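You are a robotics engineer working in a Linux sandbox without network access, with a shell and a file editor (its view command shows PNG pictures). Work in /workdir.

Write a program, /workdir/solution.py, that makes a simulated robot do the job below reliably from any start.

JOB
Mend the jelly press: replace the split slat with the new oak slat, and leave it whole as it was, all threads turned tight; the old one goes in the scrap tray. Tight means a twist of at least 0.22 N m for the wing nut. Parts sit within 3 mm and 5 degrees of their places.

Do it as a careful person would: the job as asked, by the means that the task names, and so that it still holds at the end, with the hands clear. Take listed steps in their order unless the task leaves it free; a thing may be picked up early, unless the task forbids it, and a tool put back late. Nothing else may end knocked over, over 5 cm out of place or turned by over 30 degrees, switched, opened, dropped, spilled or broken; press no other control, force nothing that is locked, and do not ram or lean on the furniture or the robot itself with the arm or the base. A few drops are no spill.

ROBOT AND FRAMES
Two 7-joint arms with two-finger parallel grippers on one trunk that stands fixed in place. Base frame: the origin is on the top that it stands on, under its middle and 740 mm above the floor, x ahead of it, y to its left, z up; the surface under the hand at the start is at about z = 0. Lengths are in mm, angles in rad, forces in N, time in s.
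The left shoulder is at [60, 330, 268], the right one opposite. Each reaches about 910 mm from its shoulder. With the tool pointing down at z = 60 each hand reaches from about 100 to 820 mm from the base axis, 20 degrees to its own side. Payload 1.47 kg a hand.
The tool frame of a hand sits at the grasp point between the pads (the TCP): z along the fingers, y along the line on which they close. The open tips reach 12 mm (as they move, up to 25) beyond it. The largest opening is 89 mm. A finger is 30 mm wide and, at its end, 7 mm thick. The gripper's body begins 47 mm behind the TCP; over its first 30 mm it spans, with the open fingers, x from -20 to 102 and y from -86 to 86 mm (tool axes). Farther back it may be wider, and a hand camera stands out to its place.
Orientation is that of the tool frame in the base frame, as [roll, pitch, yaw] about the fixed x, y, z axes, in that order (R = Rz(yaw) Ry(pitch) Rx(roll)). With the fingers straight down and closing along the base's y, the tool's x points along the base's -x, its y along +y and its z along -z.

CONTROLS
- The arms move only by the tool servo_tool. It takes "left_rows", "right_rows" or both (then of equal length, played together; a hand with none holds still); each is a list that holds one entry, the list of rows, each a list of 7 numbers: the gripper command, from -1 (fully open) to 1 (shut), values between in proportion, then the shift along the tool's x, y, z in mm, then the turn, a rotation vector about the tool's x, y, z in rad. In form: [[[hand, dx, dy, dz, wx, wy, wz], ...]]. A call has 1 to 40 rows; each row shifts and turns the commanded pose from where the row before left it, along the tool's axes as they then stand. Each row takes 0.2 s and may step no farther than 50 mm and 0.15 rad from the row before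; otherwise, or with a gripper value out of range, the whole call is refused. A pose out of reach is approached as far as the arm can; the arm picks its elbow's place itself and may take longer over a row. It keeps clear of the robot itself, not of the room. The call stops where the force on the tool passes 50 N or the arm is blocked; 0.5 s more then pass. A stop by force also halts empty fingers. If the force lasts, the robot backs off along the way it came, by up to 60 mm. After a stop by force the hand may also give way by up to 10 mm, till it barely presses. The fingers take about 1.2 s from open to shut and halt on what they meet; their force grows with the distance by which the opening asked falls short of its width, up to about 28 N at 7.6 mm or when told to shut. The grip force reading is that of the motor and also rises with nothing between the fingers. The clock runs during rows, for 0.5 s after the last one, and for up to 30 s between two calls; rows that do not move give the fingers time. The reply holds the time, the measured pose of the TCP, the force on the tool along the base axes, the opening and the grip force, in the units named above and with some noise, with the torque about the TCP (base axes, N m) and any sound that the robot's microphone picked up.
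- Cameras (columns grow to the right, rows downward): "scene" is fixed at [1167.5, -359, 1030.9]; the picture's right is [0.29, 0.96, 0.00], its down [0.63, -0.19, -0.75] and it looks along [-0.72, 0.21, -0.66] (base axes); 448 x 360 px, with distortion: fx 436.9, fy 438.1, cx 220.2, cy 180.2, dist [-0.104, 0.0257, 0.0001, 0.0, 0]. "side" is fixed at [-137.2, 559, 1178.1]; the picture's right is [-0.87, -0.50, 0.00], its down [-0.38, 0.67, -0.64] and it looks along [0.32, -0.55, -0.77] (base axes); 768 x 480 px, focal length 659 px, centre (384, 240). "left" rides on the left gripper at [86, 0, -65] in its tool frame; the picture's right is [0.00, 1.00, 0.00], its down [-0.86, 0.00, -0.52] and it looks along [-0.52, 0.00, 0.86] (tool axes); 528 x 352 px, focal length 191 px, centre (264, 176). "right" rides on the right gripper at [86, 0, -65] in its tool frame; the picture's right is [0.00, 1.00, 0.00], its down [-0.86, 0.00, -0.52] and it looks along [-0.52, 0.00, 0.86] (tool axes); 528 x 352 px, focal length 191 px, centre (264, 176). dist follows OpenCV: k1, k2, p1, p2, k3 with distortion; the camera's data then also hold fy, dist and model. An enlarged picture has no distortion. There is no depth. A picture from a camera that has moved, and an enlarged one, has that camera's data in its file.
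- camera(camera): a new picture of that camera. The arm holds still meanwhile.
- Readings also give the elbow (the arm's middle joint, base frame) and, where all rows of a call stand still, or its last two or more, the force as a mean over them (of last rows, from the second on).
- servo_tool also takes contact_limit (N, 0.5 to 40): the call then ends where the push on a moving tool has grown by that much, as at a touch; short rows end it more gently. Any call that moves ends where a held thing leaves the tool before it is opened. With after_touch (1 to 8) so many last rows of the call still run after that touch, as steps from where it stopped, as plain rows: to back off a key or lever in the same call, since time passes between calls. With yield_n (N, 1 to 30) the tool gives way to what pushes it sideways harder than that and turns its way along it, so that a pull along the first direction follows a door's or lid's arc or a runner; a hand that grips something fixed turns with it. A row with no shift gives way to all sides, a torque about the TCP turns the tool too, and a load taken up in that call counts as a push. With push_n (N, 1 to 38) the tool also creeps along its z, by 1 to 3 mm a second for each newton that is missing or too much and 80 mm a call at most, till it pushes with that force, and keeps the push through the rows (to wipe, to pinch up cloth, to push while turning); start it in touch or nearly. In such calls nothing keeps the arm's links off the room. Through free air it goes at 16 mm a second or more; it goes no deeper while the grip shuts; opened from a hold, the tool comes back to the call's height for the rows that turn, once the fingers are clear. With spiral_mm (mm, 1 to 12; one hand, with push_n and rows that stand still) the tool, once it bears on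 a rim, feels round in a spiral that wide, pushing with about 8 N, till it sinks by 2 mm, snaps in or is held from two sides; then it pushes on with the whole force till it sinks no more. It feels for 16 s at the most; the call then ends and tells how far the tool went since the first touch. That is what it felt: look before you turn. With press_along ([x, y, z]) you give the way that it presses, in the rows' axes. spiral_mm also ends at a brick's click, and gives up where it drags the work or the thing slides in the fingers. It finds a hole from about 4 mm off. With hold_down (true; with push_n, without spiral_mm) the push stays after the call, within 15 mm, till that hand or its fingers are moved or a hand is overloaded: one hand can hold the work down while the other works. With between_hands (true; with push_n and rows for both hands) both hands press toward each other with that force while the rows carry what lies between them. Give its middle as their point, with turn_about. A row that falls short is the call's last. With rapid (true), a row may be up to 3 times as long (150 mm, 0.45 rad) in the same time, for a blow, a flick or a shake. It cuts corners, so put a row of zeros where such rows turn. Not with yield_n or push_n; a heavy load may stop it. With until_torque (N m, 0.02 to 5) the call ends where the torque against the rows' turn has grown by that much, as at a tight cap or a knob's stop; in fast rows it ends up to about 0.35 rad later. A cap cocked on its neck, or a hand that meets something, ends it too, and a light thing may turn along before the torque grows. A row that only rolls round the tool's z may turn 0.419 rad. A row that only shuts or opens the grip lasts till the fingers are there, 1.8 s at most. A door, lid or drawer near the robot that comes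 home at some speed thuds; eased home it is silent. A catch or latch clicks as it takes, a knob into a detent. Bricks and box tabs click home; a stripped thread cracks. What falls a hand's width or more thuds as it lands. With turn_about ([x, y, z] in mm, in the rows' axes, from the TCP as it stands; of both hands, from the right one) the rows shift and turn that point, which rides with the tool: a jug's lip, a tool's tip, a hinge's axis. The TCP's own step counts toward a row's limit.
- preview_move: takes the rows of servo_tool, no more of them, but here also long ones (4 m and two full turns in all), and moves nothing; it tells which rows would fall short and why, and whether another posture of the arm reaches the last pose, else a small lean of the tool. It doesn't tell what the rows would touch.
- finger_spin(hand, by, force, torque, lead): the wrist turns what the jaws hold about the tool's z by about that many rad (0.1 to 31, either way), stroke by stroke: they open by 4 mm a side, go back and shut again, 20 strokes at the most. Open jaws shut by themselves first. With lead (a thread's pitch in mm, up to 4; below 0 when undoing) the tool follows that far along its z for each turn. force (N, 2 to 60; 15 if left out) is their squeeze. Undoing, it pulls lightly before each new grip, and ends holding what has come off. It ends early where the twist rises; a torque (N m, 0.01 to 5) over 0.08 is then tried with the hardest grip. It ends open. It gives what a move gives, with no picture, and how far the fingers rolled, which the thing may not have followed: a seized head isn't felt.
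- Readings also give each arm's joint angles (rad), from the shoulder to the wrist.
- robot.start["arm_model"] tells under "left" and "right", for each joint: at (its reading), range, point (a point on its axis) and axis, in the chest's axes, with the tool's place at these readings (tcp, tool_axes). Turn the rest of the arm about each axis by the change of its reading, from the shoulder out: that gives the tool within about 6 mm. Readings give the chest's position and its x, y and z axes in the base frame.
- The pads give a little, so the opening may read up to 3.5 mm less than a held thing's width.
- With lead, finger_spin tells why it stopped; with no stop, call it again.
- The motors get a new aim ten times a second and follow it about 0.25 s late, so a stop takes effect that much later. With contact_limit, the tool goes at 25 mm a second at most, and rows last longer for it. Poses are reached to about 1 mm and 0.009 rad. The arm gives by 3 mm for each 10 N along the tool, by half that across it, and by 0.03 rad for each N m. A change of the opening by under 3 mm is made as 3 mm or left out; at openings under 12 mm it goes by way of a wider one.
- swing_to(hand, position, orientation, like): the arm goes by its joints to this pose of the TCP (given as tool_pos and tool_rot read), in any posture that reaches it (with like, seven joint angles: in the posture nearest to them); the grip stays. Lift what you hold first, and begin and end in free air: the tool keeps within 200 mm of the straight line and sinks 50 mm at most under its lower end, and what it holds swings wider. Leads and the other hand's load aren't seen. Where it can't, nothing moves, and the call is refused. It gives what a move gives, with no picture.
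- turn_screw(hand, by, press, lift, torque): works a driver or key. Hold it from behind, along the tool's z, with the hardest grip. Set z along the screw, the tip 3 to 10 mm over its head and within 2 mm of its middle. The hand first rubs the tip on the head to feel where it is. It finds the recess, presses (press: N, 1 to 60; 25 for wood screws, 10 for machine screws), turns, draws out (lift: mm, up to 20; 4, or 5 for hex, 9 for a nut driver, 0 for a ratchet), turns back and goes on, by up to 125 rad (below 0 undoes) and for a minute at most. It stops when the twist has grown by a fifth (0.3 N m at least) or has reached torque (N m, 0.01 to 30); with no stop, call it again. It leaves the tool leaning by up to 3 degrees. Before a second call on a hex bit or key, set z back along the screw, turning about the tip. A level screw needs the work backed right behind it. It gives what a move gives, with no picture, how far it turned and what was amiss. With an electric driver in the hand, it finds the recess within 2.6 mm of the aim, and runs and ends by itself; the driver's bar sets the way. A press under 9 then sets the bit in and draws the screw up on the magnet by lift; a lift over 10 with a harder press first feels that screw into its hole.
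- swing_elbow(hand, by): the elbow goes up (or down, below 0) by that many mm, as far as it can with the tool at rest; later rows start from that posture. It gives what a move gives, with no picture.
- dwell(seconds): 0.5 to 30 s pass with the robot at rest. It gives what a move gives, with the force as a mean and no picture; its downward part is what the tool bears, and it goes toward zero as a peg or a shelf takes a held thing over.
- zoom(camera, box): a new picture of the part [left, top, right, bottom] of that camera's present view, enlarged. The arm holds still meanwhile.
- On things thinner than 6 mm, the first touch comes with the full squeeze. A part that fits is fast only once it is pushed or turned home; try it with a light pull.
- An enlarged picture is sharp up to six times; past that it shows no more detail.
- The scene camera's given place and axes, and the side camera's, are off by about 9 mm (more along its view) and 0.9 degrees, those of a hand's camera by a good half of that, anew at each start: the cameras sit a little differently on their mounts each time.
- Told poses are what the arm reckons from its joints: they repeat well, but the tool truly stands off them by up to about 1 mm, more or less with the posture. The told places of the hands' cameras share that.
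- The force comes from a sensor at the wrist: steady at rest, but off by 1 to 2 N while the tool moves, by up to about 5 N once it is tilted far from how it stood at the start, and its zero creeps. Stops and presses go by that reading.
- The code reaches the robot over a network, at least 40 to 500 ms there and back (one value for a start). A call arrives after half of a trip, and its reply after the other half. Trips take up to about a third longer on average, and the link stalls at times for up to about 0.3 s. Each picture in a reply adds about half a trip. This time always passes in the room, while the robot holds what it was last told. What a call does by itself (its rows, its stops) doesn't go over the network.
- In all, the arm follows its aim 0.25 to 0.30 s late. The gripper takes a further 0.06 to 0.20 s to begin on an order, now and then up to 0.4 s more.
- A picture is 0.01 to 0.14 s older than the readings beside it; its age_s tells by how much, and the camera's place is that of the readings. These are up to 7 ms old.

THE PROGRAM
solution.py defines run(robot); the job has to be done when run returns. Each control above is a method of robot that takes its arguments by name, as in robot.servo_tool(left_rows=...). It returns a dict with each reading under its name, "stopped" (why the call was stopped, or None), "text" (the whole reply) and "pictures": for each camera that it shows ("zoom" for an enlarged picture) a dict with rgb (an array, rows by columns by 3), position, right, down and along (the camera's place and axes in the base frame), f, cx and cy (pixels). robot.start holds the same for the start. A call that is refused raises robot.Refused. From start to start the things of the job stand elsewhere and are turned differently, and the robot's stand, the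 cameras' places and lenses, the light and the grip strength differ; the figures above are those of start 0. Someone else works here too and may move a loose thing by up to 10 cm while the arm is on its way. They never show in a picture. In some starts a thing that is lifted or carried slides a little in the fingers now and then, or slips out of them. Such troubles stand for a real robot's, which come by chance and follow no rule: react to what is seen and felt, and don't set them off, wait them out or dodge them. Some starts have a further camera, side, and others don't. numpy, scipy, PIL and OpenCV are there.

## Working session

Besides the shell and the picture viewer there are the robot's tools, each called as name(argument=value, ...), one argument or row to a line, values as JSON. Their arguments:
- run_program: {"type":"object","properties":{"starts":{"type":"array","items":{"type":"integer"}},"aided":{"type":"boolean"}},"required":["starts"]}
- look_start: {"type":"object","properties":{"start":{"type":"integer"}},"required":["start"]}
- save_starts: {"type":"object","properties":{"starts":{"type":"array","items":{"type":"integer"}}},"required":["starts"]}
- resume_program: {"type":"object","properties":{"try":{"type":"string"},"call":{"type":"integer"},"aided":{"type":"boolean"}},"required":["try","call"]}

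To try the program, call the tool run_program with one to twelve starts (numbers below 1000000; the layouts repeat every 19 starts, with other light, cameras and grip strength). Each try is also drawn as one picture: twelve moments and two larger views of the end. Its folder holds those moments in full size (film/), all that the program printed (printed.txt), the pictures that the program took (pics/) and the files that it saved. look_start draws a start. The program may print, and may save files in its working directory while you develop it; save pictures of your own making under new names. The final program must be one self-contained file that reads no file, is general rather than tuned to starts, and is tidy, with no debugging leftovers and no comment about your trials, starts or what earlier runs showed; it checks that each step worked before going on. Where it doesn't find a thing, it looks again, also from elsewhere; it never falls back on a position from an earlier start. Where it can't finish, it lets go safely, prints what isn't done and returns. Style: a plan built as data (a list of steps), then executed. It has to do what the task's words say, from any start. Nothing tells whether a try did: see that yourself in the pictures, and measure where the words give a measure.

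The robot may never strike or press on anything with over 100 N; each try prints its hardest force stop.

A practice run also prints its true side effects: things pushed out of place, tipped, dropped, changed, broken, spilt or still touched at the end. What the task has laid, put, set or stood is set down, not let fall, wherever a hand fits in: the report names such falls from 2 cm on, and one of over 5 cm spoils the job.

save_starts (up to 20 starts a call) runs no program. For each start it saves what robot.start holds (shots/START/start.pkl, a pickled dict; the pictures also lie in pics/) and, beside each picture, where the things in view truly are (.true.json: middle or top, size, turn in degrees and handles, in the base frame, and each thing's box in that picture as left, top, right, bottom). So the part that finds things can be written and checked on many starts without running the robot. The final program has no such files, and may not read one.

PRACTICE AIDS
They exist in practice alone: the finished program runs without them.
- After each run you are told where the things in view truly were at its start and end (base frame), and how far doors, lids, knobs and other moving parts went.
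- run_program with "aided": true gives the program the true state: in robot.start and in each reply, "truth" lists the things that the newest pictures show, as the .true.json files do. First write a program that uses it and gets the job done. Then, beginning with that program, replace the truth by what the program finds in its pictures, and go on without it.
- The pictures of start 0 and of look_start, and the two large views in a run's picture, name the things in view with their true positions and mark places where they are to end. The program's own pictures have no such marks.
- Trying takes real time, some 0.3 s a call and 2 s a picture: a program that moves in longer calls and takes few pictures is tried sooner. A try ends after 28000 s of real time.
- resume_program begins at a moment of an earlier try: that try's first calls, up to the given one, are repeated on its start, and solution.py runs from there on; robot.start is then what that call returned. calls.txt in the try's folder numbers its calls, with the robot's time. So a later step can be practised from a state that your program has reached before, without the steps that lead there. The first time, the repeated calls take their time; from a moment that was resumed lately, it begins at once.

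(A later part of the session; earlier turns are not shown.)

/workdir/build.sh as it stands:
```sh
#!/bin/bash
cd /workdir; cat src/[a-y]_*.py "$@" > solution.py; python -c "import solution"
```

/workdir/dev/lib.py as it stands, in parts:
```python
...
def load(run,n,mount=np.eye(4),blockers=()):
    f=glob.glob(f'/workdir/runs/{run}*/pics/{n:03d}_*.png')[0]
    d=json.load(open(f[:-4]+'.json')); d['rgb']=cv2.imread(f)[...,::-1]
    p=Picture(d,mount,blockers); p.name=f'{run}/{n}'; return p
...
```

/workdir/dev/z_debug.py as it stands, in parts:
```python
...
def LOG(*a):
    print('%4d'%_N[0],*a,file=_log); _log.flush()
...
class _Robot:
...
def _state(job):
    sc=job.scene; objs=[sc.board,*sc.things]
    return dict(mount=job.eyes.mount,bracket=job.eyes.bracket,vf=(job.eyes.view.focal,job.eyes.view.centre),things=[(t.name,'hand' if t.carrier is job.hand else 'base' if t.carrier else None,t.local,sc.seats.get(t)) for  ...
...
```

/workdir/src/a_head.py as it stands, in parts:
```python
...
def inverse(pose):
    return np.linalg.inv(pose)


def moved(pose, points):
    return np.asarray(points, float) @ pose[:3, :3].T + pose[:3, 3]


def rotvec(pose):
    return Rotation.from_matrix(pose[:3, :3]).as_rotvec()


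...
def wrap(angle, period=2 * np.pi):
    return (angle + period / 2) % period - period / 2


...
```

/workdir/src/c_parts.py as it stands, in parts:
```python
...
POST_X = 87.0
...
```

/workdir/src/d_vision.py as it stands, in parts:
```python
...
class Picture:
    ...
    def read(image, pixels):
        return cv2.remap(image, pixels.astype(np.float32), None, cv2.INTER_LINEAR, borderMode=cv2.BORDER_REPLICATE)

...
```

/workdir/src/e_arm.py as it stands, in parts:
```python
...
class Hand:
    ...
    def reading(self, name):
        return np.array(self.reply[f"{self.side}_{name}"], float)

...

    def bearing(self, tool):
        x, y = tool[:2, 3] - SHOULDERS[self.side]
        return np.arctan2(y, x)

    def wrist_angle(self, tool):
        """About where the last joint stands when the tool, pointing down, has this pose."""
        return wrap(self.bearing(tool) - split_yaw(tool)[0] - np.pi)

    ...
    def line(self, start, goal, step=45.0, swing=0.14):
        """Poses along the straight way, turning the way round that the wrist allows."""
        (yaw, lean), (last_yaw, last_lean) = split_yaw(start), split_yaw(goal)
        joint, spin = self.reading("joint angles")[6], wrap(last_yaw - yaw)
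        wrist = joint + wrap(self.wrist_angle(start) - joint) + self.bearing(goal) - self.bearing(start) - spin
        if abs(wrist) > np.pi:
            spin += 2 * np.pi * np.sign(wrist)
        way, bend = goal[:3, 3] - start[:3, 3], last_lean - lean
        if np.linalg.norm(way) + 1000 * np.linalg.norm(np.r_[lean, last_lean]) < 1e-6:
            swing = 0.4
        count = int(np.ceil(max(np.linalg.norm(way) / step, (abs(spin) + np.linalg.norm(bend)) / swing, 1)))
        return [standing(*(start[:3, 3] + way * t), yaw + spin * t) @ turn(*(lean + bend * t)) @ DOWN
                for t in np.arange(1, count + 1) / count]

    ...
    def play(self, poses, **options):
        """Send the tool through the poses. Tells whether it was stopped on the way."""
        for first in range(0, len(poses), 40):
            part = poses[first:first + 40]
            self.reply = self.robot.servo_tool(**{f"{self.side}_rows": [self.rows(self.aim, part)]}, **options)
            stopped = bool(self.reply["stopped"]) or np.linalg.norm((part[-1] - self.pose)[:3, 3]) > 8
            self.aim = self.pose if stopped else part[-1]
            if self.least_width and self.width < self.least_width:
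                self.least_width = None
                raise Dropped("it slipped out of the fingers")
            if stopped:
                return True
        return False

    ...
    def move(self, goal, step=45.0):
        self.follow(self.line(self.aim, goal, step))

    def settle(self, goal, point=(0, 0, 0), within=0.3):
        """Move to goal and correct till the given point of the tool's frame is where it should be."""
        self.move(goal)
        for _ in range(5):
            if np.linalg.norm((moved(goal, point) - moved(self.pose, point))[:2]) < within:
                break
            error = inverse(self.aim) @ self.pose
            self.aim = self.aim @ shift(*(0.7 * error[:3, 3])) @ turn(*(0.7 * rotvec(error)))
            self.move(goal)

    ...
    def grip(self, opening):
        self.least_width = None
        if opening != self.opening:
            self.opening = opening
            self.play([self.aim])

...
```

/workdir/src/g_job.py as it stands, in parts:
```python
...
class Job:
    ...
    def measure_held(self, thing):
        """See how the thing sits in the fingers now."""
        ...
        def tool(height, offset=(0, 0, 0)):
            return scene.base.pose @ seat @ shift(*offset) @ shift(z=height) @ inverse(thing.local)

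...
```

```bash
cd /workdir && cat src/g_job.py
```

```text
# ---------------------------------------------------------------- the job

GOOD_FIT = 0.45
TRIES = 5
TIGHT = 0.36


def raised(pose, height):
    return shift(z=height) @ pose


class Job:
    def __init__(self, robot):
        self.robot = robot
        self.hand, self.idle_hand = Hand(robot, "right"), Hand(robot, "left")
        self.eyes = Eyes(robot, self.hand)
        self.scene = Scene()
        self.reserved = []
        self.slat_seat = None

    @property
    def held(self):
        return next((thing for thing in self.scene.things if thing.carrier is self.hand), None)

    # ------------------------------------------------------------ getting about

    def relief(self, margin, *without):
        return Relief(self.scene, self.scene.apart_from(self.hand, *without), margin)

    def moving_points(self, opening=None):
        """Points on the hand and on what it holds, in the tool's frame."""
        shape = hand_shape(self.hand.width if opening is None else opening)
        points = [np.unique(shape.triangles.reshape(-1, 3), axis=0), shape.skin(200)]
        if self.held:
            points.append(moved(self.held.local, self.held.kind.shape.skin(200)))
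        return np.concatenate(points)

    def travel(self, goal):
        """Rise, cross above whatever is in the way, and come down to goal."""
        hand = self.hand
        start = hand.aim
        if span(start, goal) > 5 or np.linalg.norm(rotvec(inverse(start) @ goal)) > 0.05:
            relief, points = self.relief(14), self.moving_points()
            level = max(start[2, 3], goal[2, 3],
                        *(pose[2, 3] + 14 - relief.headroom(moved(pose, points)) for pose in hand.line(start, goal, 10)))
            corners = [raised(start, level - start[2, 3]), raised(goal, level - goal[2, 3])]
            corners.append(raised(goal, min(level - goal[2, 3], 20 if self.held else 60)))
            hand.follow([pose for a, b in zip([start, *corners], corners) for pose in hand.line(a, b)])
        if hand.aim[2, 3] > goal[2, 3] + 1 and hand.feel(goal, 8, 5.0):
            raise Trouble("something stood in the way")
        hand.settle(goal, within=0.7)

    def lower(self, goal, limit=3.0, step=1.0):
        """Feel toward goal till something bears the hand twice at the same height. Tells whether it does."""
        for _ in range(4):
            height = self.hand.pose[2, 3]
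            if not self.hand.feel(goal, limit, step):
                return False
            if height - self.hand.pose[2, 3] < 1.0:
                break
        return True

    # ------------------------------------------------------------ finding things

    def fit_near(self, thing, pictures, play, reach=12.0):
        """Fit the thing, with what rides on it, near where it is thought to be."""
        shape, others = self.scene.body(thing), self.scene.apart_from(thing)
        play = play if thing.kind.looks else (*play[:5], 1e-6)
        fit = best_fit(pictures, shape, [(0, thing.pose)], play, 2.0, others, thing.kind.colour)
        if fit.share < 0.62:
            step = reach / 6
            poses = [thing.pose @ way for way in turns(shape, step, 1.0 if thing.kind.looks else 0)]
            found = scan(pictures, shape, poses, grid(reach, step), step)
            fit = max(fit, best_fit(pictures, shape, found, play, step, others, thing.kind.colour, 3), key=lambda f: f.share)
        return fit

    def spot(self, thing, pictures, play=NEARLY_LEVEL):
        """Update the thing's pose from the pictures. Tells whether it was seen."""
        fit = self.fit_near(thing, pictures, play)
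        if fit.share >= GOOD_FIT:
            thing.put(fit.pose, thing.carrier)
        return fit.share >= GOOD_FIT

    def overview(self, round_):
        """Two pictures that cover the table, taken from other places in each round."""
        pictures = []
        for x, y in ([(300, 80), (300, -260)], [(380, -120), (340, 220)], [(260, -60), (360, -380)])[round_ % 3]:
            self.hand.move(raised(self.hand.aim, max(0, 400 - self.hand.aim[2, 3])))
            self.hand.move(pointing((x, y, 430), self.hand.bearing(shift(x, y)) - 0.7, deg(-8)))
            pictures.append(self.eyes.picture())
        return pictures

    def search(self, thing, pictures, places, step, shape=None):
        """The best fit of the upright thing anywhere within 70 mm of the places."""
        scene, shape, found = self.scene, shape or self.scene.body(thing), []
        for place in places:
            offsets = grid(70, step)
            offsets[:, 2] = scene.ground(place + offsets) - scene.ground(place)
            pose = shift(*place[:2], scene.ground(place))
            seen = [picture.read(picture.rgb, picture.project(pose[:3, 3] + offsets + 15 * UP)[None])[0] for picture in pictures]
            if np.count_nonzero(thing.kind.colour(np.concatenate(seen))) > 3:
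                ways = turns(shape, step, np.pi if thing.kind.looks else 0)
                found += scan(pictures, shape, [pose @ way for way in ways], offsets, step)
        return best_fit(pictures, shape, found, ON_LEVEL, step, scene.apart_from(thing), thing.kind.colour)

    def board_places(self, margin=0.0):
        return moved(self.scene.board.pose, grid(BOARD_HALF + margin - 20, 130))

    def survey(self):
        scene = self.scene
        self.idle_hand.move(pointing((260, 520, 450), 0))
        self.hand.grip(FULL_OPENING)
        for round_ in range(3):
            pictures = self.overview(round_)
            ways = [standing(320, -30, 0, -np.pi / 2) @ way for way in turns(BOARD.shape, 12, np.pi / 2)]
            board = best_fit(pictures, BOARD.shape, scan(pictures, BOARD.shape, ways, grid((150, 220), 12), 12), ON_LEVEL, 12)
            scene.board.put(board.pose)
            press = self.search(scene.base, pictures, self.board_places(), 10)
            if min(board.share, press.share) > 0.25:
                scene.base.put(standing(*press.pose[:3, 3], wrap(yaw_of(press.pose) + np.pi / 2, np.pi) - np.pi / 2))
                if self.calibrate(pictures):
                    scene.board.put(refine(pictures, BOARD.shape, board.pose, ON_LEVEL, scene.apart_from(), (16, 10, 6, 3, 2, 1)).pose)
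                    self.spot_anywhere(scene.tray, pictures)
                    return
            scene.base.put(None)
        raise Trouble("the press was not found")

    def calibrate(self, overview):
        """Find the camera's true mount from views of the press all round. Tells whether they agree."""
        base, hand = self.scene.base, self.hand
        press, pictures, fits = self.scene.body(base), [], []
        over = shift(*base.pose[:2, 3], 320)
        for wrist in (-2.35, -0.8, 0.8, 2.35):
            self.travel(pointing(over[:3, 3], hand.bearing(over) - wrist - np.pi))
            picture = self.eyes.picture(moved(base.pose, press.points), 15)
            found = scan([picture], press, [base.pose @ way for way in turns(press, 3, 0.25)], grid(30, 3), 3)
            pictures.append(picture)
            fits.append(best_fit([picture], press, found, (20, 20, 8, 1e-5, 1e-5, 0.3), 3, tries=2).pose)
        # Each view puts the press off by the camera's shift, as that camera is turned.
        slopes = np.vstack([*(np.c_[np.eye(3), -picture.camera[:3, :3]] for picture in pictures), [0, 0, 1, 0, 0, 0]])
        solution = np.linalg.lstsq(slopes, np.r_[np.ravel([pose[:3, 3] for pose in fits]), BOARD_TOP], rcond=None)[0]
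        for picture in pictures + overview:
            picture.camera = picture.told @ self.eyes.mount @ shift(*solution[3:])
        guess = standing(*solution[:3], np.median([yaw_of(pose) for pose in fits]))
        (pose,), mount = adjust(pictures + overview, [(press, guess)], [(20, 20, 1e-3, 0.005, 0.005, 0.3)],
                                (3, 2, 1.5, 1, 0.7, 0.5), calibrate=True)
        agree = min(judge([picture], press, pose).share for picture in pictures) > GOOD_FIT
        if agree:
            self.eyes.mount = mount
            base.put(pose)
        return agree

    def spot_anywhere(self, thing, pictures=()):
        """Look for a big free-standing thing over the whole table."""
        for round_ in range(3):
            fit = self.search(thing, pictures or self.overview(round_), self.board_places(130), 8)
            if fit.share > 0.4:
                return thing.put(fit.pose)
            pictures = ()
        raise Trouble(f"the {thing.name} was not found")

    def find_new_slat(self):
        scene = self.scene
        both = Shape.joined([(SLAT_SHAPE, np.eye(4)), (HOLDER.shape, np.eye(4))])
        best = Fit(None, 0.0, 0)
        for round_ in range(3):
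            for along in (170, -170):
                middle = moved(scene.board.pose, [along, 0, 0])
                over = shift(*middle[:2], 330)
                self.travel(pointing(over[:3, 3], self.hand.bearing(over) - 1.2 - 1.5 * round_))
                places = moved(scene.board.pose, grid((130, 70), 130) + [along, 0, 0])
                picture = self.eyes.picture(np.concatenate([places + offset for offset in grid(50, 50)]))
                best = max(best, self.search(scene.new_slat, [picture], places, 3, both), key=lambda fit: fit.share)
                if best.share > 0.55:
                    break
            if best.share > 0.4:
                scene.new_slat.put(best.pose)
                scene.holder.put(best.pose)
                return
        raise Trouble("the new slat was not found")

    def find_split_slat(self):
        """The split slat is the grey one among the oak ones."""
        scene = self.scene
        for round_ in range(3):
            over = raised(scene.base.pose, 280)
            self.travel(pointing(over[:3, 3], yaw_of(over) + np.pi / 2 * (1 - round_) - 0.3))
            picture = self.eyes.picture(np.concatenate([slat.points for slat in scene.slats]), 30)
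            if not self.spot(scene.base, [picture]):
                self.spot_anywhere(scene.base)
                continue
            colours = [picture.colours(SLAT_SHAPE, slat.pose, scene.apart_from(slat)) for slat in scene.slats]
            warmth = [np.median((rgb[:, 0] + 5) / (rgb[:, 2] + 5)) if len(rgb) else np.inf for rgb in colours]
            greyest, second = np.argsort(warmth)[:2]
            if warmth[greyest] < 0.85 * warmth[second]:
                slat = scene.slats.pop(greyest)
                scene.things.remove(slat)
                scene.seats[scene.new_slat] = scene.seats.pop(slat)
                scene.split_slat.put(slat.pose, scene.base)
                return
        raise Trouble("no slat looked split")

    # ------------------------------------------------------------ taking things

    def best_way(self, thing, pose, grip):
        """Of the poses in which the thing looks as it does at pose, the one that suits the hand best."""
        relief, points = self.relief(4, thing), self.moving_points(thing.kind.grip.opening)
        points = points[points[:, 2] < -30] if self.scene.base.pose[2, 3] + 10 < pose[2, 3] else points

        def cost(way):
            tool = pose @ way @ grip
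            return (np.linalg.norm(rotvec(way)) + 50 * (not self.hand.reaches(tool))
                    + max(0, -relief.headroom(moved(tool, points))))
        return pose @ min(thing.likenesses(), key=cost)

    def locate(self, thing):
        """Bring the open hand over the thing and see exactly how it stands."""
        grip = thing.kind.grip
        self.hand.grip(grip.opening)
        for _ in range(TRIES):
            thing.put(self.best_way(thing, thing.pose, grip.pose), thing.carrier)
            tool = thing.pose @ grip.pose
            self.travel(raised(tool, thing.points[:, 2].max() + 50 - tool[2, 3]))
            expected = thing.pose
            if not self.spot(thing, [self.eyes.picture(thing.points)]):
                self.find_again(thing)
            elif span(expected, thing.pose) < 4 and abs(wrap(yaw_of(expected) - yaw_of(thing.pose))) < 0.5:
                return
        raise Trouble(f"the {thing.name} was not found")

    def find_again(self, thing):
        if thing.carrier is self.scene.base:
            self.spot_anywhere(self.scene.base)
        elif thing is self.scene.new_slat:
            self.find_new_slat()
        else:
            self.spot_anywhere(thing)

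    def close_in(self, thing, tool):
        """From above the thing, bring the open fingers round it."""
        clear = max(thing.points[:, 2].max() + 30 - tool[2, 3], 5)
        self.hand.settle(tool @ shift(z=-clear))
        if self.hand.feel(tool, 5, 3.0):
            self.hand.move(tool @ shift(z=-clear))
            raise Trouble(f"the fingers met something beside the {thing.name}")

    def squeeze(self, thing):
        hand = self.hand
        hand.grip(0)
        if abs(hand.width - thing.kind.grip.width) > 2.5:
            hand.grip(thing.kind.grip.opening)
            raise Trouble(f"the fingers missed the {thing.name}")

    def hold(self, thing):
        thing.put(thing.pose, self.hand)
        self.hand.least_width = 2.0

    def take(self, thing):
        self.locate(thing)
        self.close_in(thing, thing.pose @ thing.kind.grip.pose)
        self.squeeze(thing)
        self.hold(thing)
        for _ in range(3):
            if not self.hand.feel(raised(self.hand.aim, 28), 15):
                return
        self.release(thing)
        raise Trouble(f"the {thing.name} would not come out")

    def release(self, thing, carrier=None):
        hand = self.hand
        thing.put(thing.pose, carrier)
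        hand.grip(hand.width + 6)
        hand.grip(thing.kind.grip.opening)
        hand.move(hand.aim @ shift(z=-30), 10)

    # ------------------------------------------------------------ putting things down

    def parking_place(self, thing):
        """The nearest pose on the board or beside it where thing and hand have room and the ground is flat."""
        scene = self.scene
        relief = Relief(scene, scene.apart_from(self.hand) + self.reserved, 22)
        outline = thing.kind.shape.skin(200)
        foot = np.linalg.norm(outline[outline[:, 2] < 3, :2], axis=1).max()
        places = moved(scene.board.pose, grid(BOARD_HALF + 170 - foot, 12))
        places[:, 2] = scene.ground(places)
        places = places[np.abs(scene.beyond_board(places)) > foot + 12]
        cost = np.linalg.norm(places[:, :2] - thing.pose[:2, 3], axis=1) + 40 * (scene.beyond_board(places) > 0)
        points = moved(inverse(thing.local), self.moving_points(thing.kind.grip.opening))
        options = []
        for angle in np.arange(-6, 6) * np.pi / 6:
            way = turn(z=yaw_of(thing.pose) + angle)
            cloud = moved(way, points) + places[:, None]
            roomy = relief.under(cloud) <= np.maximum(cloud[..., 2] - 10, places[:, None, 2] + 1)
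            options += [(cost[k] + 25 * abs(angle), shift(*places[k]) @ way) for k in np.flatnonzero(roomy.all(1))]
        for _, pose in sorted(options, key=lambda option: option[0]):
            tool = pose @ inverse(thing.local)
            if self.hand.reaches(tool) and abs(self.hand.wrist_angle(tool)) < 2.4 and tool[0, 3] > 160 and tool[1, 3] < 400:
                return pose
        raise Trouble(f"there is no room for the {thing.name}")

    def park(self, thing):
        pose = self.parking_place(thing)
        tool = pose @ inverse(thing.local)
        self.travel(raised(tool, 18))
        if not self.lower(raised(tool, -5), step=1.5):
            raise Trouble(f"nothing bore the {thing.name}")
        thing.put(pose, self.hand)
        self.release(thing)
        thing.put(pose)

    def tray_poses(self):
        """Tool poses that lay a slat, held by its top, into the tray: the best first."""
        tray, relief = self.scene.tray, self.relief(6, self.scene.tray)
        points = hand_shape(24).skin(300)
        options = []
        for angle in np.arange(24) * np.pi / 12:
            slat = tray.pose @ turn(z=angle) @ shift(-35, 0, TRAY_FLOOR + 10) @ turn(y=deg(68))
            tool = slat @ SLAT.grip.pose
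            heading = np.arctan2(tool[1, 2], tool[0, 2]) - self.hand.bearing(tool)
            cost = abs(wrap(heading - 0.7)) + abs(np.sin(angle)) + max(0, 4 - relief.headroom(moved(tool, points)))
            options.append((cost, tool))
        return [tool for cost, tool in sorted(options, key=lambda option: option[0]) if cost < 6]

    def scrap(self, slat):
        scene, hand = self.scene, self.hand
        over = raised(scene.tray.pose, 230)
        self.travel(pointing(over[:3, 3] + [0, 0, 0], hand.bearing(over) - np.pi + 1.2))
        if not self.spot(scene.tray, [self.eyes.picture(scene.tray.points, 40)]):
            self.spot_anywhere(scene.tray)
        for tool in self.tray_poses():
            high = raised(tool, 150)
            path = hand.line(hand.aim, high) + hand.line(high, tool)
            if "short" not in self.robot.preview_move(right_rows=[hand.rows(hand.aim, path)[:40]])["text"]:
                break
        else:
            raise Trouble("the hand cannot get into the tray")
        self.travel(raised(tool, 15))
        if not self.lower(raised(tool, -10)):
            raise Trouble("the tray's floor was not felt")
        slat.put(slat.pose)
        hand.grip(13)
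        hand.grip(24)
        hand.move(raised(hand.aim, 140), 20)
        self.travel(pointing(over[:3, 3], split_yaw(hand.aim)[0]))
        self.reserved = []

    def measure_held(self, thing):
        """See how the thing sits in the fingers now."""
        picture = self.eyes.picture(thing.points, 15)
        shape, others = thing.kind.shape, self.scene.apart_from(thing)
        found = [scan([picture], shape, [thing.pose], np.outer(np.arange(-16, 4), UP), 1.0)[0], (0, thing.pose)]
        if thing.kind.looks:
            found += scan([picture], shape, [thing.pose @ way for way in turns(shape, 1.5, 0.9)], np.outer(np.arange(-16, 4), UP), 1.5)
        play = thing.kind.grip.play
        fit = best_fit([picture], shape, found, play, 1.5, others, tries=3)
        if fit.share >= GOOD_FIT:
            thing.put(fit.pose, self.hand)

    def sight_press(self):
        base = self.scene.base
        for _ in range(3):
            if self.spot(base, [self.eyes.picture(base.points)]):
                return True
            return False

    def insert(self, thing, seat, depth, slack):
        """Bring the held thing down into its seat, which it enters by depth; slack is the play it has there."""
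        scene, hand = self.scene, self.hand
        seat = inverse(scene.base.pose) @ self.best_way(thing, scene.base.pose @ seat, inverse(thing.local))

        def tool(height, offset=(0, 0, 0)):
            return scene.base.pose @ seat @ shift(*offset) @ shift(z=height) @ inverse(thing.local)

        def height():
            return (inverse(scene.base.pose @ seat) @ thing.pose)[2, 3]

        self.travel(tool(thing.kind.grip.hover))
        if not self.sight_press():
            self.spot_anywhere(scene.base)
            raise Trouble("the press had been moved")
        self.measure_held(thing)
        hand.settle(tool(thing.kind.grip.hover), thing.local[:3, 3])
        offsets = sorted(grid(3 * slack, slack), key=np.linalg.norm)
        for count, offset in enumerate(offsets[:25]):
            if hand.feel(tool(depth + 2.5, offset), 4, 3.0) and count == 0:
                self.measure_held(thing)
            hand.settle(tool(depth + 2.5, offset), thing.local[:3, 3], 0.2)
            self.lower(tool(-4, offset))
            if 1.5 < height() < depth - 2:
                self.measure_held(thing)
                if height() > 1.5:
                    self.lower(tool(-4, offset), 8)
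            if height() < 1.5:
                return
        hand.move(tool(thing.kind.grip.hover))
        raise Trouble(f"the {thing.name} would not go into its place")

    def refit(self, thing):
        scene = self.scene
        grip = thing.kind.grip
        self.insert(thing, scene.seats[thing], grip.depth, grip.slack)
        self.release(thing, scene.base)
        self.check_seated(thing)

    def check_seated(self, thing):
        scene = self.scene
        self.hand.move(raised(self.hand.aim, 25))
        picture = self.eyes.picture(np.concatenate([thing.points, scene.base.points]))
        fit = self.fit_near(thing, [picture], FREE)
        if fit.share >= GOOD_FIT:
            thing.put(fit.pose, scene.base)

    # ------------------------------------------------------------ the wing nuts

    def stroke_start(self, nut, way):
        """The tool pose that grips the nut and leaves the wrist room for half a turn that way (1 undoes)."""
        tool = nut.pose @ NUT.grip.pose
        middle = wrap(self.hand.wrist_angle(tool) - way * np.pi / 2, np.pi)
        wrist = np.clip(middle, np.pi / 2 - WRIST_LIMIT, WRIST_LIMIT - np.pi / 2) + way * np.pi / 2
        return tool @ turn(z=wrist - self.hand.wrist_angle(tool))

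    def unscrew(self, nut):
        hand, base = self.hand, self.scene.base
        self.locate(nut)
        tool = self.stroke_start(nut, 1)
        self.travel(raised(tool, hand.aim[2, 3] - tool[2, 3]))
        self.close_in(nut, tool)
        for _ in range(24):
            hand.settle(tool)
            self.squeeze(nut)
            if hand.roll(np.pi, THREAD_PITCH / 2):
                raise Trouble(f"the {nut.name} would not turn")
            tool = raised(tool, THREAD_PITCH / 2)
            nut.put(raised(nut.pose, THREAD_PITCH / 2), base)
            end = hand.aim
            if nut.local[2, 3] > self.scene.seats[nut][2, 3] + 4 and not hand.feel(raised(end, 4), 3, 1.0):
                nut.put(hand.pose @ inverse(NUT.grip.pose))
                self.hold(nut)
                hand.move(raised(hand.aim, 12), 6)
                return
            hand.move(end)
            hand.grip(NUT.grip.opening)
            hand.roll(-np.pi)
        raise Trouble(f"the {nut.name} did not come off")

    def screw_on(self, nut):
        hand, scene = self.hand, self.scene
        stud = scene.base.pose @ scene.seats[nut] @ shift(z=8)
        start = pointing(stud[:3, 3], hand.bearing(stud) - np.pi + np.pi / 2)
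        seat = scene.seats[nut] @ shift(z=8) @ turn(z=wrap(yaw_of(start @ nut.local) - yaw_of(stud)))
        self.insert(nut, seat, 6, 0.8)
        hand.move(raised(hand.aim, -0.6))
        hand.roll(-np.pi, -THREAD_PITCH / 2, 0.25)
        nut.put(nut.pose, scene.base)
        hand.grip(NUT.grip.opening)
        nut.local = scene.seats[nut] @ shift(z=8 - THREAD_PITCH / 2) @ turn(z=yaw_of(nut.local))

    def tighten(self, nut):
        hand, base = self.hand, self.scene.base
        self.locate(nut)
        tool = self.stroke_start(nut, -1)
        self.travel(raised(tool, hand.aim[2, 3] - tool[2, 3]))
        self.close_in(nut, tool)
        for _ in range(24):
            hand.settle(tool)
            zero = hand.twist()
            self.squeeze(nut)
            if hand.roll(-np.pi, -THREAD_PITCH / 2, 0.2, until_torque=0.15):
                while hand.twist() - zero < TIGHT and hand.reading("joint angles")[6] < WRIST_LIMIT + 0.08:
                    hand.roll(-0.06)
                if hand.twist() - zero > TIGHT - 0.04:
                    nut.put(nut.pose @ turn(z=yaw_of(hand.pose @ DOWN) - yaw_of(nut.pose)), base)
                    self.release(nut, base)
                    return
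            tool = raised(tool, -THREAD_PITCH / 2)
            nut.put(raised(nut.pose, -THREAD_PITCH / 2), base)
            hand.grip(NUT.grip.opening)
            hand.roll(hand.reading("joint angles")[6] - hand.wrist_angle(tool))
        raise Trouble(f"the {nut.name} did not come tight")

    # ------------------------------------------------------------ steps

    def bring(self, thing, fetch, deliver):
        """Fetch the thing and deliver it, starting over where something goes wrong."""
        for attempt in range(TRIES):
            try:
                if self.held is not thing:
                    fetch(thing)
                return deliver(thing)
            except Trouble as trouble:
                print(f"{thing.name}: {trouble}")
                raise
        raise Trouble("too many attempts")

    def reserve_tray(self):
        self.reserved = [(hand_shape(24), tool) for tool in self.tray_poses()[:1]]

    def withdraw(self):
        self.hand.move(raised(self.hand.aim, max(0, 380 - self.hand.aim[2, 3])))


def plan(job):
    scene = job.scene
    first, second = scene.nuts
    return [
        ("look over the table", job.survey),
        ("find the new slat", job.find_new_slat),
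        ("keep the way into the tray free", job.reserve_tray),
        ("take off the first wing nut", job.bring, first, job.unscrew, job.park),
        ("take off the second wing nut", job.bring, second, job.unscrew, job.park),
        ("take off the yoke", job.bring, scene.yoke, job.take, job.park),
        ("take off the collar", job.bring, scene.collar, job.take, job.park),
        ("take off the hoop", job.bring, scene.hoop, job.take, job.park),
        ("find the split slat", job.find_split_slat),
        ("lay the split slat in the scrap tray", job.bring, scene.split_slat, job.take, job.scrap),
        ("put in the new slat", job.bring, scene.new_slat, job.take, job.refit),
        ("put the hoop back", job.bring, scene.hoop, job.take, job.refit),
        ("put the collar back", job.bring, scene.collar, job.take, job.refit),
        ("put the yoke back", job.bring, scene.yoke, job.take, job.refit),
        ("start the second wing nut", job.bring, second, job.take, job.screw_on),
        ("tighten the second wing nut", job.tighten, second),
        ("start the first wing nut", job.bring, first, job.take, job.screw_on),
        ("tighten the first wing nut", job.tighten, first),
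    ]


def run(robot):
    job = Job(robot)
    steps = plan(job)
    for index, (name, action, *arguments) in enumerate(steps):
        try:
            action(*arguments)
        except (Trouble, robot.Refused) as trouble:
            print(f"Stopped: {trouble}. Not done: " + "; ".join(step[0] for step in steps[index:]))
            break
    job.withdraw()
```

```bash
cd /workdir && cat dev/z_debug.py dev/lib.py; cat runs/017_start0/log.txt | cut -c1-260; cat runs/017_start0/printed.txt
```

```text
# ---- development hooks
import time as _time, pickle as _pickle, sys as _sys
np.set_printoptions(precision=2,suppress=True,linewidth=250)
_log=open('log.txt','w'); _N=[0]; _J=[None]
def LOG(*a):
    print('%4d'%_N[0],*a,file=_log); _log.flush()
def _pp(T): return '%s y%.2f t%.2f'%(T[:3,3],np.degrees(yaw_of(T)),np.degrees(tilt_of(T)))
class _Robot:
    def __init__(s,r): s._r=r; s.start=r.start; s.Refused=r.Refused; s.truth=r.start.get('truth')
    def __getattr__(s,n):
        f=getattr(s._r,n)
        def call(**k):
            _N[0]+=1; r=f(**k)
            if r.get('truth'): s.truth=r['truth']
            if n=='servo_tool' and 'right_rows' in k:
                o={a:b for a,b in k.items() if 'rows' not in a}; rows=k['right_rows'][0]
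                extra=[l for l in r['text'].split('\n') if not l.startswith(('stopped','left_','right_','chest','clock','left joints','right joints','head'))]
                LOG('   t%.0f'%r['clock'],'n%d'%len(rows),'g%.2f'%rows[0][0],np.array(r['right_tool_pos']),'J7 %.2f'%r['right_joint angles'][6],'F',r['right_wrist_force'],'Tz',r['right_ft_torque'][2],'w',r['right_grip_width'],o or '',(r['stopped'] or '')[:90],extra or '')
            elif n=='preview_move': LOG('   preview',r['text'][:200])
            return r
        return call
def _draw(pictures,shape,pose,others,tag):
    for i,p in enumerate(pictures[:2]):
        im=np.clip(p.rgb,0,255).astype(np.uint8).copy(); idx=p.outline(shape,pose,others,700)
        if len(idx):
            pts,px,nr=p.trace(shape,pose,idx); w=p.edges_near(px,nr,max(.4*p.scale_at(pts.mean(0)),1))[1]
            for q,ww in zip(px,w): cv2.circle(im,tuple(np.round(q*16).astype(int)),12,(0,255,0) if ww else (0,200,255),-1,cv2.LINE_AA,4)
        cv2.putText(im,'%d %s'%(_N[0],tag),(3,15),0,.5,(255,255,0),1)
        cv2.imwrite('fit_%04d_%d.jpg'%(_N[0],i),im[...,::-1])
_best_fit=best_fit
def best_fit(pictures,shape,found,play,step,others=(),colour=None,tries=6):
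    t=_time.time(); f=_best_fit(pictures,shape,found,play,step,others,colour,tries)
    fr=_sys._getframe(1); th=fr.f_locals.get('thing'); tag='%s %s %.2f'%(fr.f_code.co_name,th.name if th else '',f.share)
    d=f.pose[:3,3]-th.pose[:3,3] if th and th.local is not None else ''
    LOG('FIT',tag,f.count,_pp(f.pose),'d',d,'%.1fs'%(_time.time()-t))
    if f.count: _draw(pictures,shape,f.pose,others,tag)
    return f
def _state(job):
    sc=job.scene; objs=[sc.board,*sc.things]
    return dict(mount=job.eyes.mount,bracket=job.eyes.bracket,vf=(job.eyes.view.focal,job.eyes.view.centre),things=[(t.name,'hand' if t.carrier is job.hand else 'base' if t.carrier else None,t.local,sc.seats.get(t)) for t in objs],opening=job.hand.opening,aim=job.hand.aim)
_plan=plan
def plan(job):
    _J[0]=job; out=[]
    for i,(name,action,*args) in enumerate(_plan(job)):
        def step(*a,i=i,name=name,action=action):
            LOG('=== STEP',i,name); _pickle.dump((i,_state(job)),open('state_%02d_call%d.pkl'%(i,_N[0]),'wb'))
            action(*a)
            if job.robot.truth:
                for t in job.robot.truth:
                    if 'centre' in t and (t['name']!='oak slat' or t['tilt']): LOG('      TRUE',t['name'],t['centre'],t['yaw'],'tilt',t['tilt'])
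        out.append((name,step,*args))
    return out
_run=run
def run(robot):
    _run(_Robot(robot)); LOG('=== END')
import glob,json,pickle,os,time,numpy as np,cv2
np.set_printoptions(precision=2,suppress=True,linewidth=200)
for _f in sorted(glob.glob('/workdir/src/[a-y]_*.py')): exec(compile(open(_f).read(),_f,'exec'))
def load(run,n,mount=np.eye(4),blockers=()):
    f=glob.glob(f'/workdir/runs/{run}*/pics/{n:03d}_*.png')[0]
    d=json.load(open(f[:-4]+'.json')); d['rgb']=cv2.imread(f)[...,::-1]
    p=Picture(d,mount,blockers); p.name=f'{run}/{n}'; return p
def draw(p,things,others=(),k=2,crop=None):
    im=cv2.resize(np.clip(p.rgb,0,255).astype(np.uint8),None,fx=k,fy=k,interpolation=cv2.INTER_CUBIC)
    for i,(s,T) in enumerate(things):
        idx=p.outline(s,T,[*things[:i],*things[i+1:],*others])
        if not len(idx): continue
        pts,px,nr=p.trace(s,T,idx); w=p.edges_near(px,nr,max(.4*p.scale_at(pts.mean(0)),1))[1]
        for q,ww in zip(px,w): cv2.circle(im,tuple(np.round(((q+.5)*k-.5)*16).astype(int)),18,(0,255,0) if ww else (0,200,255),-1,cv2.LINE_AA,4)
    cv2.putText(im,getattr(p,'name',''),(3,15),0,.5,(255,255,0),1)
    return im
def sheet(ims,nx,out='pics/a.png'):
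    ims=list(ims)
    while len(ims)%nx: ims.append(ims[0]*0)
    cv2.imwrite('/workdir/'+out,np.vstack([np.hstack(ims[i:i+nx]) for i in range(0,len(ims),nx)])[...,::-1])
def pp(T): return '%s yaw %.2f tilt %.2f'%(T[:3,3],np.degrees(yaw_of(T)),np.degrees(tilt_of(T)))

def toolof(p): return p.told@inverse(CAM_NOM)
CAM_NOM=shift(86,0,-65); CAM_NOM[:3,:3]=np.c_[[0,1,0],[-.8542,0,-.52],[-.52,0,.8542]]
def loadall(run,w=89):
    ns=sorted({int(f.split('/')[-1][:3]) for f in glob.glob(f'/workdir/runs/{run}/pics/*.png')}-{0})
    P=[load(run,n) for n in ns]
    for p in P: p.blockers=[(hand_shape(w),toolof(p))]
    return P
   0 === STEP 0 look over the table
   2    t4 n1 g-1.00 [378.9 -97.9 438.3] J7 -2.48 F [0.0, 0.1, 0.0] Tz 0.0 w 88.9   
   3    t6 n5 g-1.00 [300.3  79.5 430.5] J7 -2.46 F [-0.2, -0.2, 0.2] Tz 0.0 w 88.9   
   5    t8 n1 g-1.00 [300.2  79.5 430.5] J7 -2.46 F [-0.3, -0.1, -0.3] Tz 0.0 w 88.9   
   6    t12 n8 g-1.00 [ 299.9 -259.1  431.1] J7 -2.29 F [-0.4, -0.2, 0.0] Tz 0.0 w 88.9   
   7 FIT survey  0.86 409 [311.57 -68.2   -0.  ] y-89.29 t0.00 d  0.4s
   7 FIT search press 0.48 1542 [295.56  49.95  12.  ] y64.75 t0.00 d  1.8s
   8    t25 n10 g-1.00 [294.6  49.9 380.3] J7 -2.35 F [0.4, -0.3, -0.1] Tz 0.01 w 88.9   
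   9    t28 n12 g-1.00 [294.8  50.4 320.3] J7 -2.35 F [0.0, -0.2, 0.1] Tz 0.0 w 88.9 {'contact_limit': 8}  
  10    t29 n1 g-1.00 [294.8  50.4 320.6] J7 -2.35 F [0.3, -0.1, 0.0] Tz 0.0 w 88.9   
  11    t30 n1 g-1.00 [295.9  50.  320.4] J7 -2.36 F [0.0, -0.1, 0.0] Tz 0.0 w 88.9   
  12 FIT calibrate  0.62 668 [295.69  50.9    9.52] y-115.69 t0.00 d  0.4s
  13    t34 n6 g-1.00 [295.6  49.6 320. ] J7 -0.82 F [-0.1, 0.0, 0.0] Tz 0.0 w 88.9   
  14    t34 n1 g-1.00 [295.6  49.6 320. ] J7 -0.83 F [-0.1, -0.2, 0.1] Tz 0.0 w 88.9   
  15 FIT calibrate  0.69 642 [291.48  53.3    9.04] y-115.32 t0.00 d  0.4s
  16    t38 n6 g-1.00 [295.6  49.5 320. ] J7 0.77 F [0.1, -0.3, 0.4] Tz 0.01 w 88.9   
  17    t39 n1 g-1.00 [295.6  49.6 320. ] J7 0.77 F [-0.1, -0.3, 0.0] Tz 0.0 w 88.9   
  18 FIT calibrate  0.70 695 [294.97  57.88   9.21] y-115.61 t0.00 d  0.4s
  19    t42 n6 g-1.00 [295.7  49.6 319.6] J7 2.31 F [0.0, 0.1, -0.2] Tz 0.0 w 88.9   
  20    t43 n1 g-1.00 [295.6  49.7 319.5] J7 2.31 F [0.1, 0.0, 0.0] Tz 0.0 w 88.9   
  21 FIT calibrate  0.60 611 [298.92  54.83  10.52] y-115.34 t0.00 d  0.3s
  21 FIT search scrap tray 0.81 638 [ 349.64 -178.36   12.  ] y5.02 t0.00 d  0.8s
  21       TRUE jelly press base [295.0, 53.0, 109.0] -115.0 tilt 0
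  21       TRUE cage hoop [295.0, 53.0, 104.0] -115.0 tilt 0
  21       TRUE filling collar [295.0, 53.0, 123.0] -115.0 tilt 0
  21       TRUE press yoke [295.0, 53.0, 183.0] -115.0 tilt 0
  21       TRUE wing nut [332.0, 131.0, 202.0] -115.0 tilt 0
  21       TRUE wing nut [257.0, -26.0, 202.0] -115.0 tilt 0
  21       TRUE split slat [253.0, 72.0, 68.0] -115.0 tilt 0
  21 === STEP 1 find the new slat
  22    t55 n40 g-1.00 [ 314.3 -233.6  329.6] J7 -3.06 F [0.2, -0.1, 0.0] Tz 0.0 w 88.9   ["right hand out of reach, approached as far as the arm can: row 35 (row 35: the arm would meet the robot's body; short by 0.0 mm and 0.297 rad)"]
  23    t56 n3 g-1.00 [ 314.6 -234.3  329.5] J7 -3.06 F [-0.2, 0.0, 0.3] Tz 0.0 w 88.9   ["right hand out of reach, approached as far as the arm can: row 1 (row 1: the arm would meet the robot's body; short by 0.0 mm and 0.401 rad)"]
  24    t58 n1 g-1.00 [ 314.6 -234.4  329.5] J7 -3.06 F [0.0, 0.0, 0.0] Tz 0.0 w 88.9   
  25    t61 n15 g-1.00 [ 312.9 -234.6  329.2] J7 -1.56 F [-0.1, -0.2, 0.2] Tz -0.01 w 88.9   
  26 FIT search new slat 0.84 159 [ 252.83 -265.28   12.  ] y-88.78 t0.00 d  0.3s
  26       TRUE jelly press base [295.0, 53.0, 109.0] -115.0 tilt 0
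  26       TRUE cage hoop [295.0, 53.0, 104.0] -115.0 tilt 0
  26       TRUE filling collar [295.0, 53.0, 123.0] -115.0 tilt 0
  26       TRUE press yoke [295.0, 53.0, 183.0] -115.0 tilt 0
  26       TRUE wing nut [332.0, 131.0, 202.0] -115.0 tilt 0
  26       TRUE wing nut [257.0, -26.0, 202.0] -115.0 tilt 0
  26       TRUE split slat [253.0, 72.0, 68.0] -115.0 tilt 0
  26 === STEP 2 keep the way into the tray free
  26       TRUE jelly press base [295.0, 53.0, 109.0] -115.0 tilt 0
  26       TRUE cage hoop [295.0, 53.0, 104.0] -115.0 tilt 0
  26       TRUE filling collar [295.0, 53.0, 123.0] -115.0 tilt 0
  26       TRUE press yoke [295.0, 53.0, 183.0] -115.0 tilt 0
  26       TRUE wing nut [332.0, 131.0, 202.0] -115.0 tilt 0
  26       TRUE wing nut [257.0, -26.0, 202.0] -115.0 tilt 0
  26       TRUE split slat [253.0, 72.0, 68.0] -115.0 tilt 0
  26 === STEP 3 take off the first wing nut
  27    t78 n1 g-0.03 [ 313.  -234.6  329.3] J7 -1.56 F [-0.1, 0.1, 0.4] Tz -0.01 w 46.0   
  28    t81 n11 g-0.03 [ 49.1  21.4 324.5] J7 -0.07 F [0.1, 0.1, 0.1] Tz -0.01 w 46.0   
  29    t82 n2 g-0.03 [ 49.2  20.5 379.2] J7 -0.09 F [-0.2, 0.1, 0.0] Tz -0.01 w 46.0   
  29 === END
first wing nut: the arm was held up on its way
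Stopped: the arm was held up on its way. Not done: take off the first wing nut; take off the second wing nut; take off the yoke; take off the collar; take off the hoop; find the split slat; lay the split slat in the scrap tray; put in the new slat; put the hoop back; put the collar back; put the yoke back; start the second wing nut; tighten the second wing nut; start the first wing nut; tighten the first wing nut
```

```bash
cd /workdir && python - <<'E'
import re
s=open('src/e_arm.py').read()
s=s.replace('''        joint, spin = self.reading("joint angles")[6], wrap(last_yaw - yaw)
        wrist = joint + wrap(self.wrist_angle(start) - joint) + self.bearing(goal) - self.bearing(start) - spin
        if abs(wrist) > np.pi:
''','''        wrist, spin = self.wrist_angle(start), wrap(last_yaw - yaw)
        if start is self.aim:
            wrist = self.wrist + wrap(wrist - self.wrist)
        wrist += self.bearing(goal) - self.bearing(start) - spin
        if abs(wrist) > np.pi and abs(spin) > 0.02:
''')
s=s.replace('''    def bearing(self, tool):''','''    @property
    def wrist(self):
        return self.reading("joint angles")[6]

    def bearing(self, tool):''')
s=s.replace('''            stopped = bool(self.reply["stopped"]) or np.linalg.norm((part[-1] - self.pose)[:3, 3]) > 8
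''','''            miss = inverse(part[-1]) @ self.pose
            stopped = bool(self.reply["stopped"]) or np.linalg.norm(np.r_[miss[:3, 3] / 8, rotvec(miss) / 0.06]) > 1
''')
s=s.replace('''    def settle(self, goal, point=(0, 0, 0), within=0.3):
        """Move to goal and correct till the given point of the tool's frame is where it should be."""
        self.move(goal)
        for _ in range(5):
            if np.linalg.norm((moved(goal, point) - moved(self.pose, point))[:2]) < within:
''','''    def settle(self, goal, points=((0, 0, 0), (0, 0, 30)), within=0.3):
        """Move to goal and correct till these points of the tool's frame are where they should be."""
        self.move(goal)
        for _ in range(5):
            if np.linalg.norm((moved(goal, points) - moved(self.pose, points))[:, :2], axis=1).max() < within:
''')
open('src/e_arm.py','w').write(s)
s=open('src/g_job.py').read()
s=s.replace('thing.local[:3, 3])','foot)').replace('thing.local[:3, 3], 0.2)','foot, 0.2)')
s=s.replace('''        self.measure_held(thing)
        hand.settle(tool(thing.kind.grip.hover), foot)''','''        self.measure_held(thing)
        foot = moved(thing.local, [[-POST_X, 0, 54], [POST_X, 0, 54]] if thing is scene.yoke else [[0, 0, 0]])
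        hand.settle(tool(thing.kind.grip.hover), foot)''')
s=s.replace('hand.reading("joint angles")[6]','hand.wrist')
open('src/g_job.py','w').write(s)

s=open('dev/z_debug.py').read()
s=s[:s.index('def _state(job):')]+'''import copyreg as _cr, io as _io, base64 as _b64
_KINDS={k:v for k,v in globals().items() if isinstance(v,Kind)}
class _P(_pickle.Pickler):
    def persistent_id(s,o):
        if isinstance(o,_Robot): return 'robot'
        if isinstance(o,Kind): return next(k for k,v in _KINDS.items() if v is o)
        if isinstance(o,type) and o.__name__ in globals() and globals()[o.__name__] is o: return 'C:'+o.__name__
class _U(_pickle.Unpickler):
    def persistent_load(s,p): return s.robot if p=='robot' else globals()[p[2:]] if p[:2]=='C:' else _KINDS[p]
_RESUME=None
_plan=plan
def plan(job):
    _J[0]=job; out=[]; first=0
    if _RESUME:
        u=_U(_io.BytesIO(_b64.b64decode(_RESUME))); u.robot=job.robot; first,n,d,nuts=u.load(); view=job.eyes.view
        job.__dict__.update(d); job.eyes.view=view; job.hand.reply=job.robot.start; _N[0]+=n
    for i,(name,action,*args) in enumerate(_plan(job)):
        def step(*a,i=i,name=name,action=action):
            LOG('=== STEP',i,name)
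            view,r1,r2=job.eyes.view,job.hand.reply,job.idle_hand.reply; job.eyes.view=job.hand.reply=job.idle_hand.reply=None
            with open('state_%02d_call%d.pkl'%(i,_N[0]),'wb') as f: _P(f).dump((i,_N[0],job.__dict__,None))
            job.eyes.view,job.hand.reply,job.idle_hand.reply=view,r1,r2
            action(*a)
            for t in job.robot.truth or ():
                if 'centre' in t and (t['name']!='oak slat' or t['tilt']):
                    key=(t['name'],tuple(t['centre']),t['yaw'],t['tilt'])
                    if key not in _SEEN: _SEEN.add(key); LOG('      TRUE',*key)
        if i>=first: out.append((name,step,*args))
    return out
_SEEN=set()
_run=run
def run(robot):
    r=_Robot(robot)
    if _RESUME:
        a=r.dwell(seconds=0.5); r.start=dict(a); r.start['pictures']=r.camera(camera='right')['pictures']
    try: _run(r)
    except Exception:
        import traceback; LOG(traceback.format_exc()); raise
    LOG('=== END')
'''
open('dev/z_debug.py','w').write(s)
E
cat > resume.sh <<'E'
#!/bin/bash
# usage: resume.sh RUN STEP
cd /workdir; f=$(ls runs/$1/state_$(printf %02d $2)_call*.pkl); echo $f
python -c "
import base64;print('_RESUME=%r'%base64.b64encode(open('$f','rb').read()).decode())" > /tmp/zz_resume.py
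./build.sh dev/z_debug.py /tmp/zz_resume.py
E
chmod +x resume.sh; ./build.sh dev/z_debug.py; head -35 runs/017_start0/calls.txt | cut -c1-120
```

```text
1 2.6 s servo_tool
2 3.6 s servo_tool
3 6.2 s servo_tool
4 6.5 s camera
5 8.5 s servo_tool
6 11.7 s servo_tool
7 12.0 s camera
8 25.0 s servo_tool
9 28.2 s servo_tool
10 29.3 s servo_tool
11 30.4 s servo_tool
12 30.7 s zoom
13 33.5 s servo_tool
14 34.5 s servo_tool
15 34.9 s zoom
16 37.8 s servo_tool
17 38.8 s servo_tool
18 39.2 s zoom
19 42.0 s servo_tool
20 43.0 s servo_tool
21 43.3 s zoom
22 55.4 s servo_tool
23 56.5 s servo_tool
24 57.6 s servo_tool
25 61.4 s servo_tool
26 61.8 s zoom
27 77.7 s servo_tool
28 80.8 s servo_tool
29 82.0 s servo_tool
```

run_program(
  starts=[0],
  aided=true,
)

```text
start 0: the program crashed; ended at 609 s after 376 calls; force stops 0; side effects: jp collar is still touched; picture: runs/018_start0/film.png
truly, at the start (base frame, mm): jelly press base middle [295.0, 53.0, 109.0], turned -115.0 degrees; oak slat middle [253.0, -267.0, 52.0], turned -89.0 degrees; oak slat middle [249.0, 44.0, 68.0], turned -79.0 degrees; oak slat middle [289.0, 7.0, 68.0], turned -7.0 degrees; oak slat middle [317.0, 12.0, 68.0], turned 29.0 degrees; oak slat middle [336.0, 33.0, 68.0], turned 65.0 degrees; oak slat middle [340.0, 61.0, 68.0], turned 101.0 degrees; oak slat middle [326.0, 86.0, 68.0], turned 137.0 degrees; oak slat middle [301.0, 98.0, 68.0], turned 173.0 degrees; oak slat middle [273.0, 93.0, 68.0], turned -151.0 degrees; cage hoop middle [295.0, 53.0, 104.0], turned -115.0 degrees; filling collar middle [295.0, 53.0, 123.0], turned -115.0 degrees; press yoke middle [295.0, 53.0, 183.0], turned -115.0 degrees; wing nut middle [332.0, 131.0, 202.0], turned -115.0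 degrees; wing nut middle [257.0, -26.0, 202.0], turned -115.0 degrees; split slat middle [253.0, 72.0, 68.0], turned -115.0 degrees
truly, at the end (base frame, mm): jelly press base middle [295.0, 53.0, 109.0], turned -116.0 degrees; oak slat middle [253.0, -267.0, 52.0], turned -89.0 degrees; oak slat middle [250.0, 45.0, 68.0], turned -80.0 degrees; oak slat middle [264.0, 20.0, 68.0], turned -44.0 degrees; oak slat middle [289.0, 8.0, 68.0], turned -8.0 degrees; oak slat middle [317.0, 13.0, 68.0], turned 28.0 degrees; oak slat middle [337.0, 34.0, 68.0], turned 64.0 degrees; oak slat middle [341.0, 62.0, 68.0], turned 100.0 degrees; oak slat middle [327.0, 87.0, 68.0], turned 136.0 degrees; oak slat middle [301.0, 99.0, 68.0], turned 172.0 degrees; oak slat middle [273.0, 94.0, 68.0], turned -152.0 degrees; cage hoop middle [295.0, 53.0, 104.0], turned -116.0 degrees; filling collar middle [343.0, 283.0, 238.0], turned -114.0 degrees; press yoke middle [354.0, 212.0, 70.0], turned -145.0 degrees; wing nut middle [282.0, 211.0, 23.0], turned 54.0 degrees; wing nut middle [216.0, -115.0, 23.0], turned 82.0 degrees
collar: the arm was held up on its way
Stopped: the arm was held up on its way. Not done: take off the collar; take off the hoop; find the split slat; lay the split slat in the scrap tray; put in the new slat; put the hoop back; put the collar back; put the yoke back; start the second wing nut; tighten the second wing nut; start the first wing nut; tighten the first wing nut
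Traceback (most recent call last):
  File "solution.py", line 1365, in run
    try: _run(r)
         ~~~~^^^
  File "solution.py", line 1290, in run
    job.withdraw()
    ~~~~~~~~~~~~^^
  File "solution.py", line 1253, in withdraw
    self.hand.move(raised(self.hand.aim, max(0, 380 - self.hand.aim[2, 3])))
    ~~~~~~~~~~~~~~^^^^^^^^^^^^^^^^^^^^^^^^^^^^^^^^^^^^^^^^^^^^^^^^^^^^^^^^^^
  File "solution.py", line 604, in move
    self.follow(self.line(self.aim, goal, step))
    ~~~~~~~~~~~^^^^^^^^^^^^^^^^^^^^^^^^^^^^^^^^^
  File "solution.py", line 601, in follow
    raise Trouble("the arm was held up on its way")
<run_path>.Trouble: the arm was held up on its way
```

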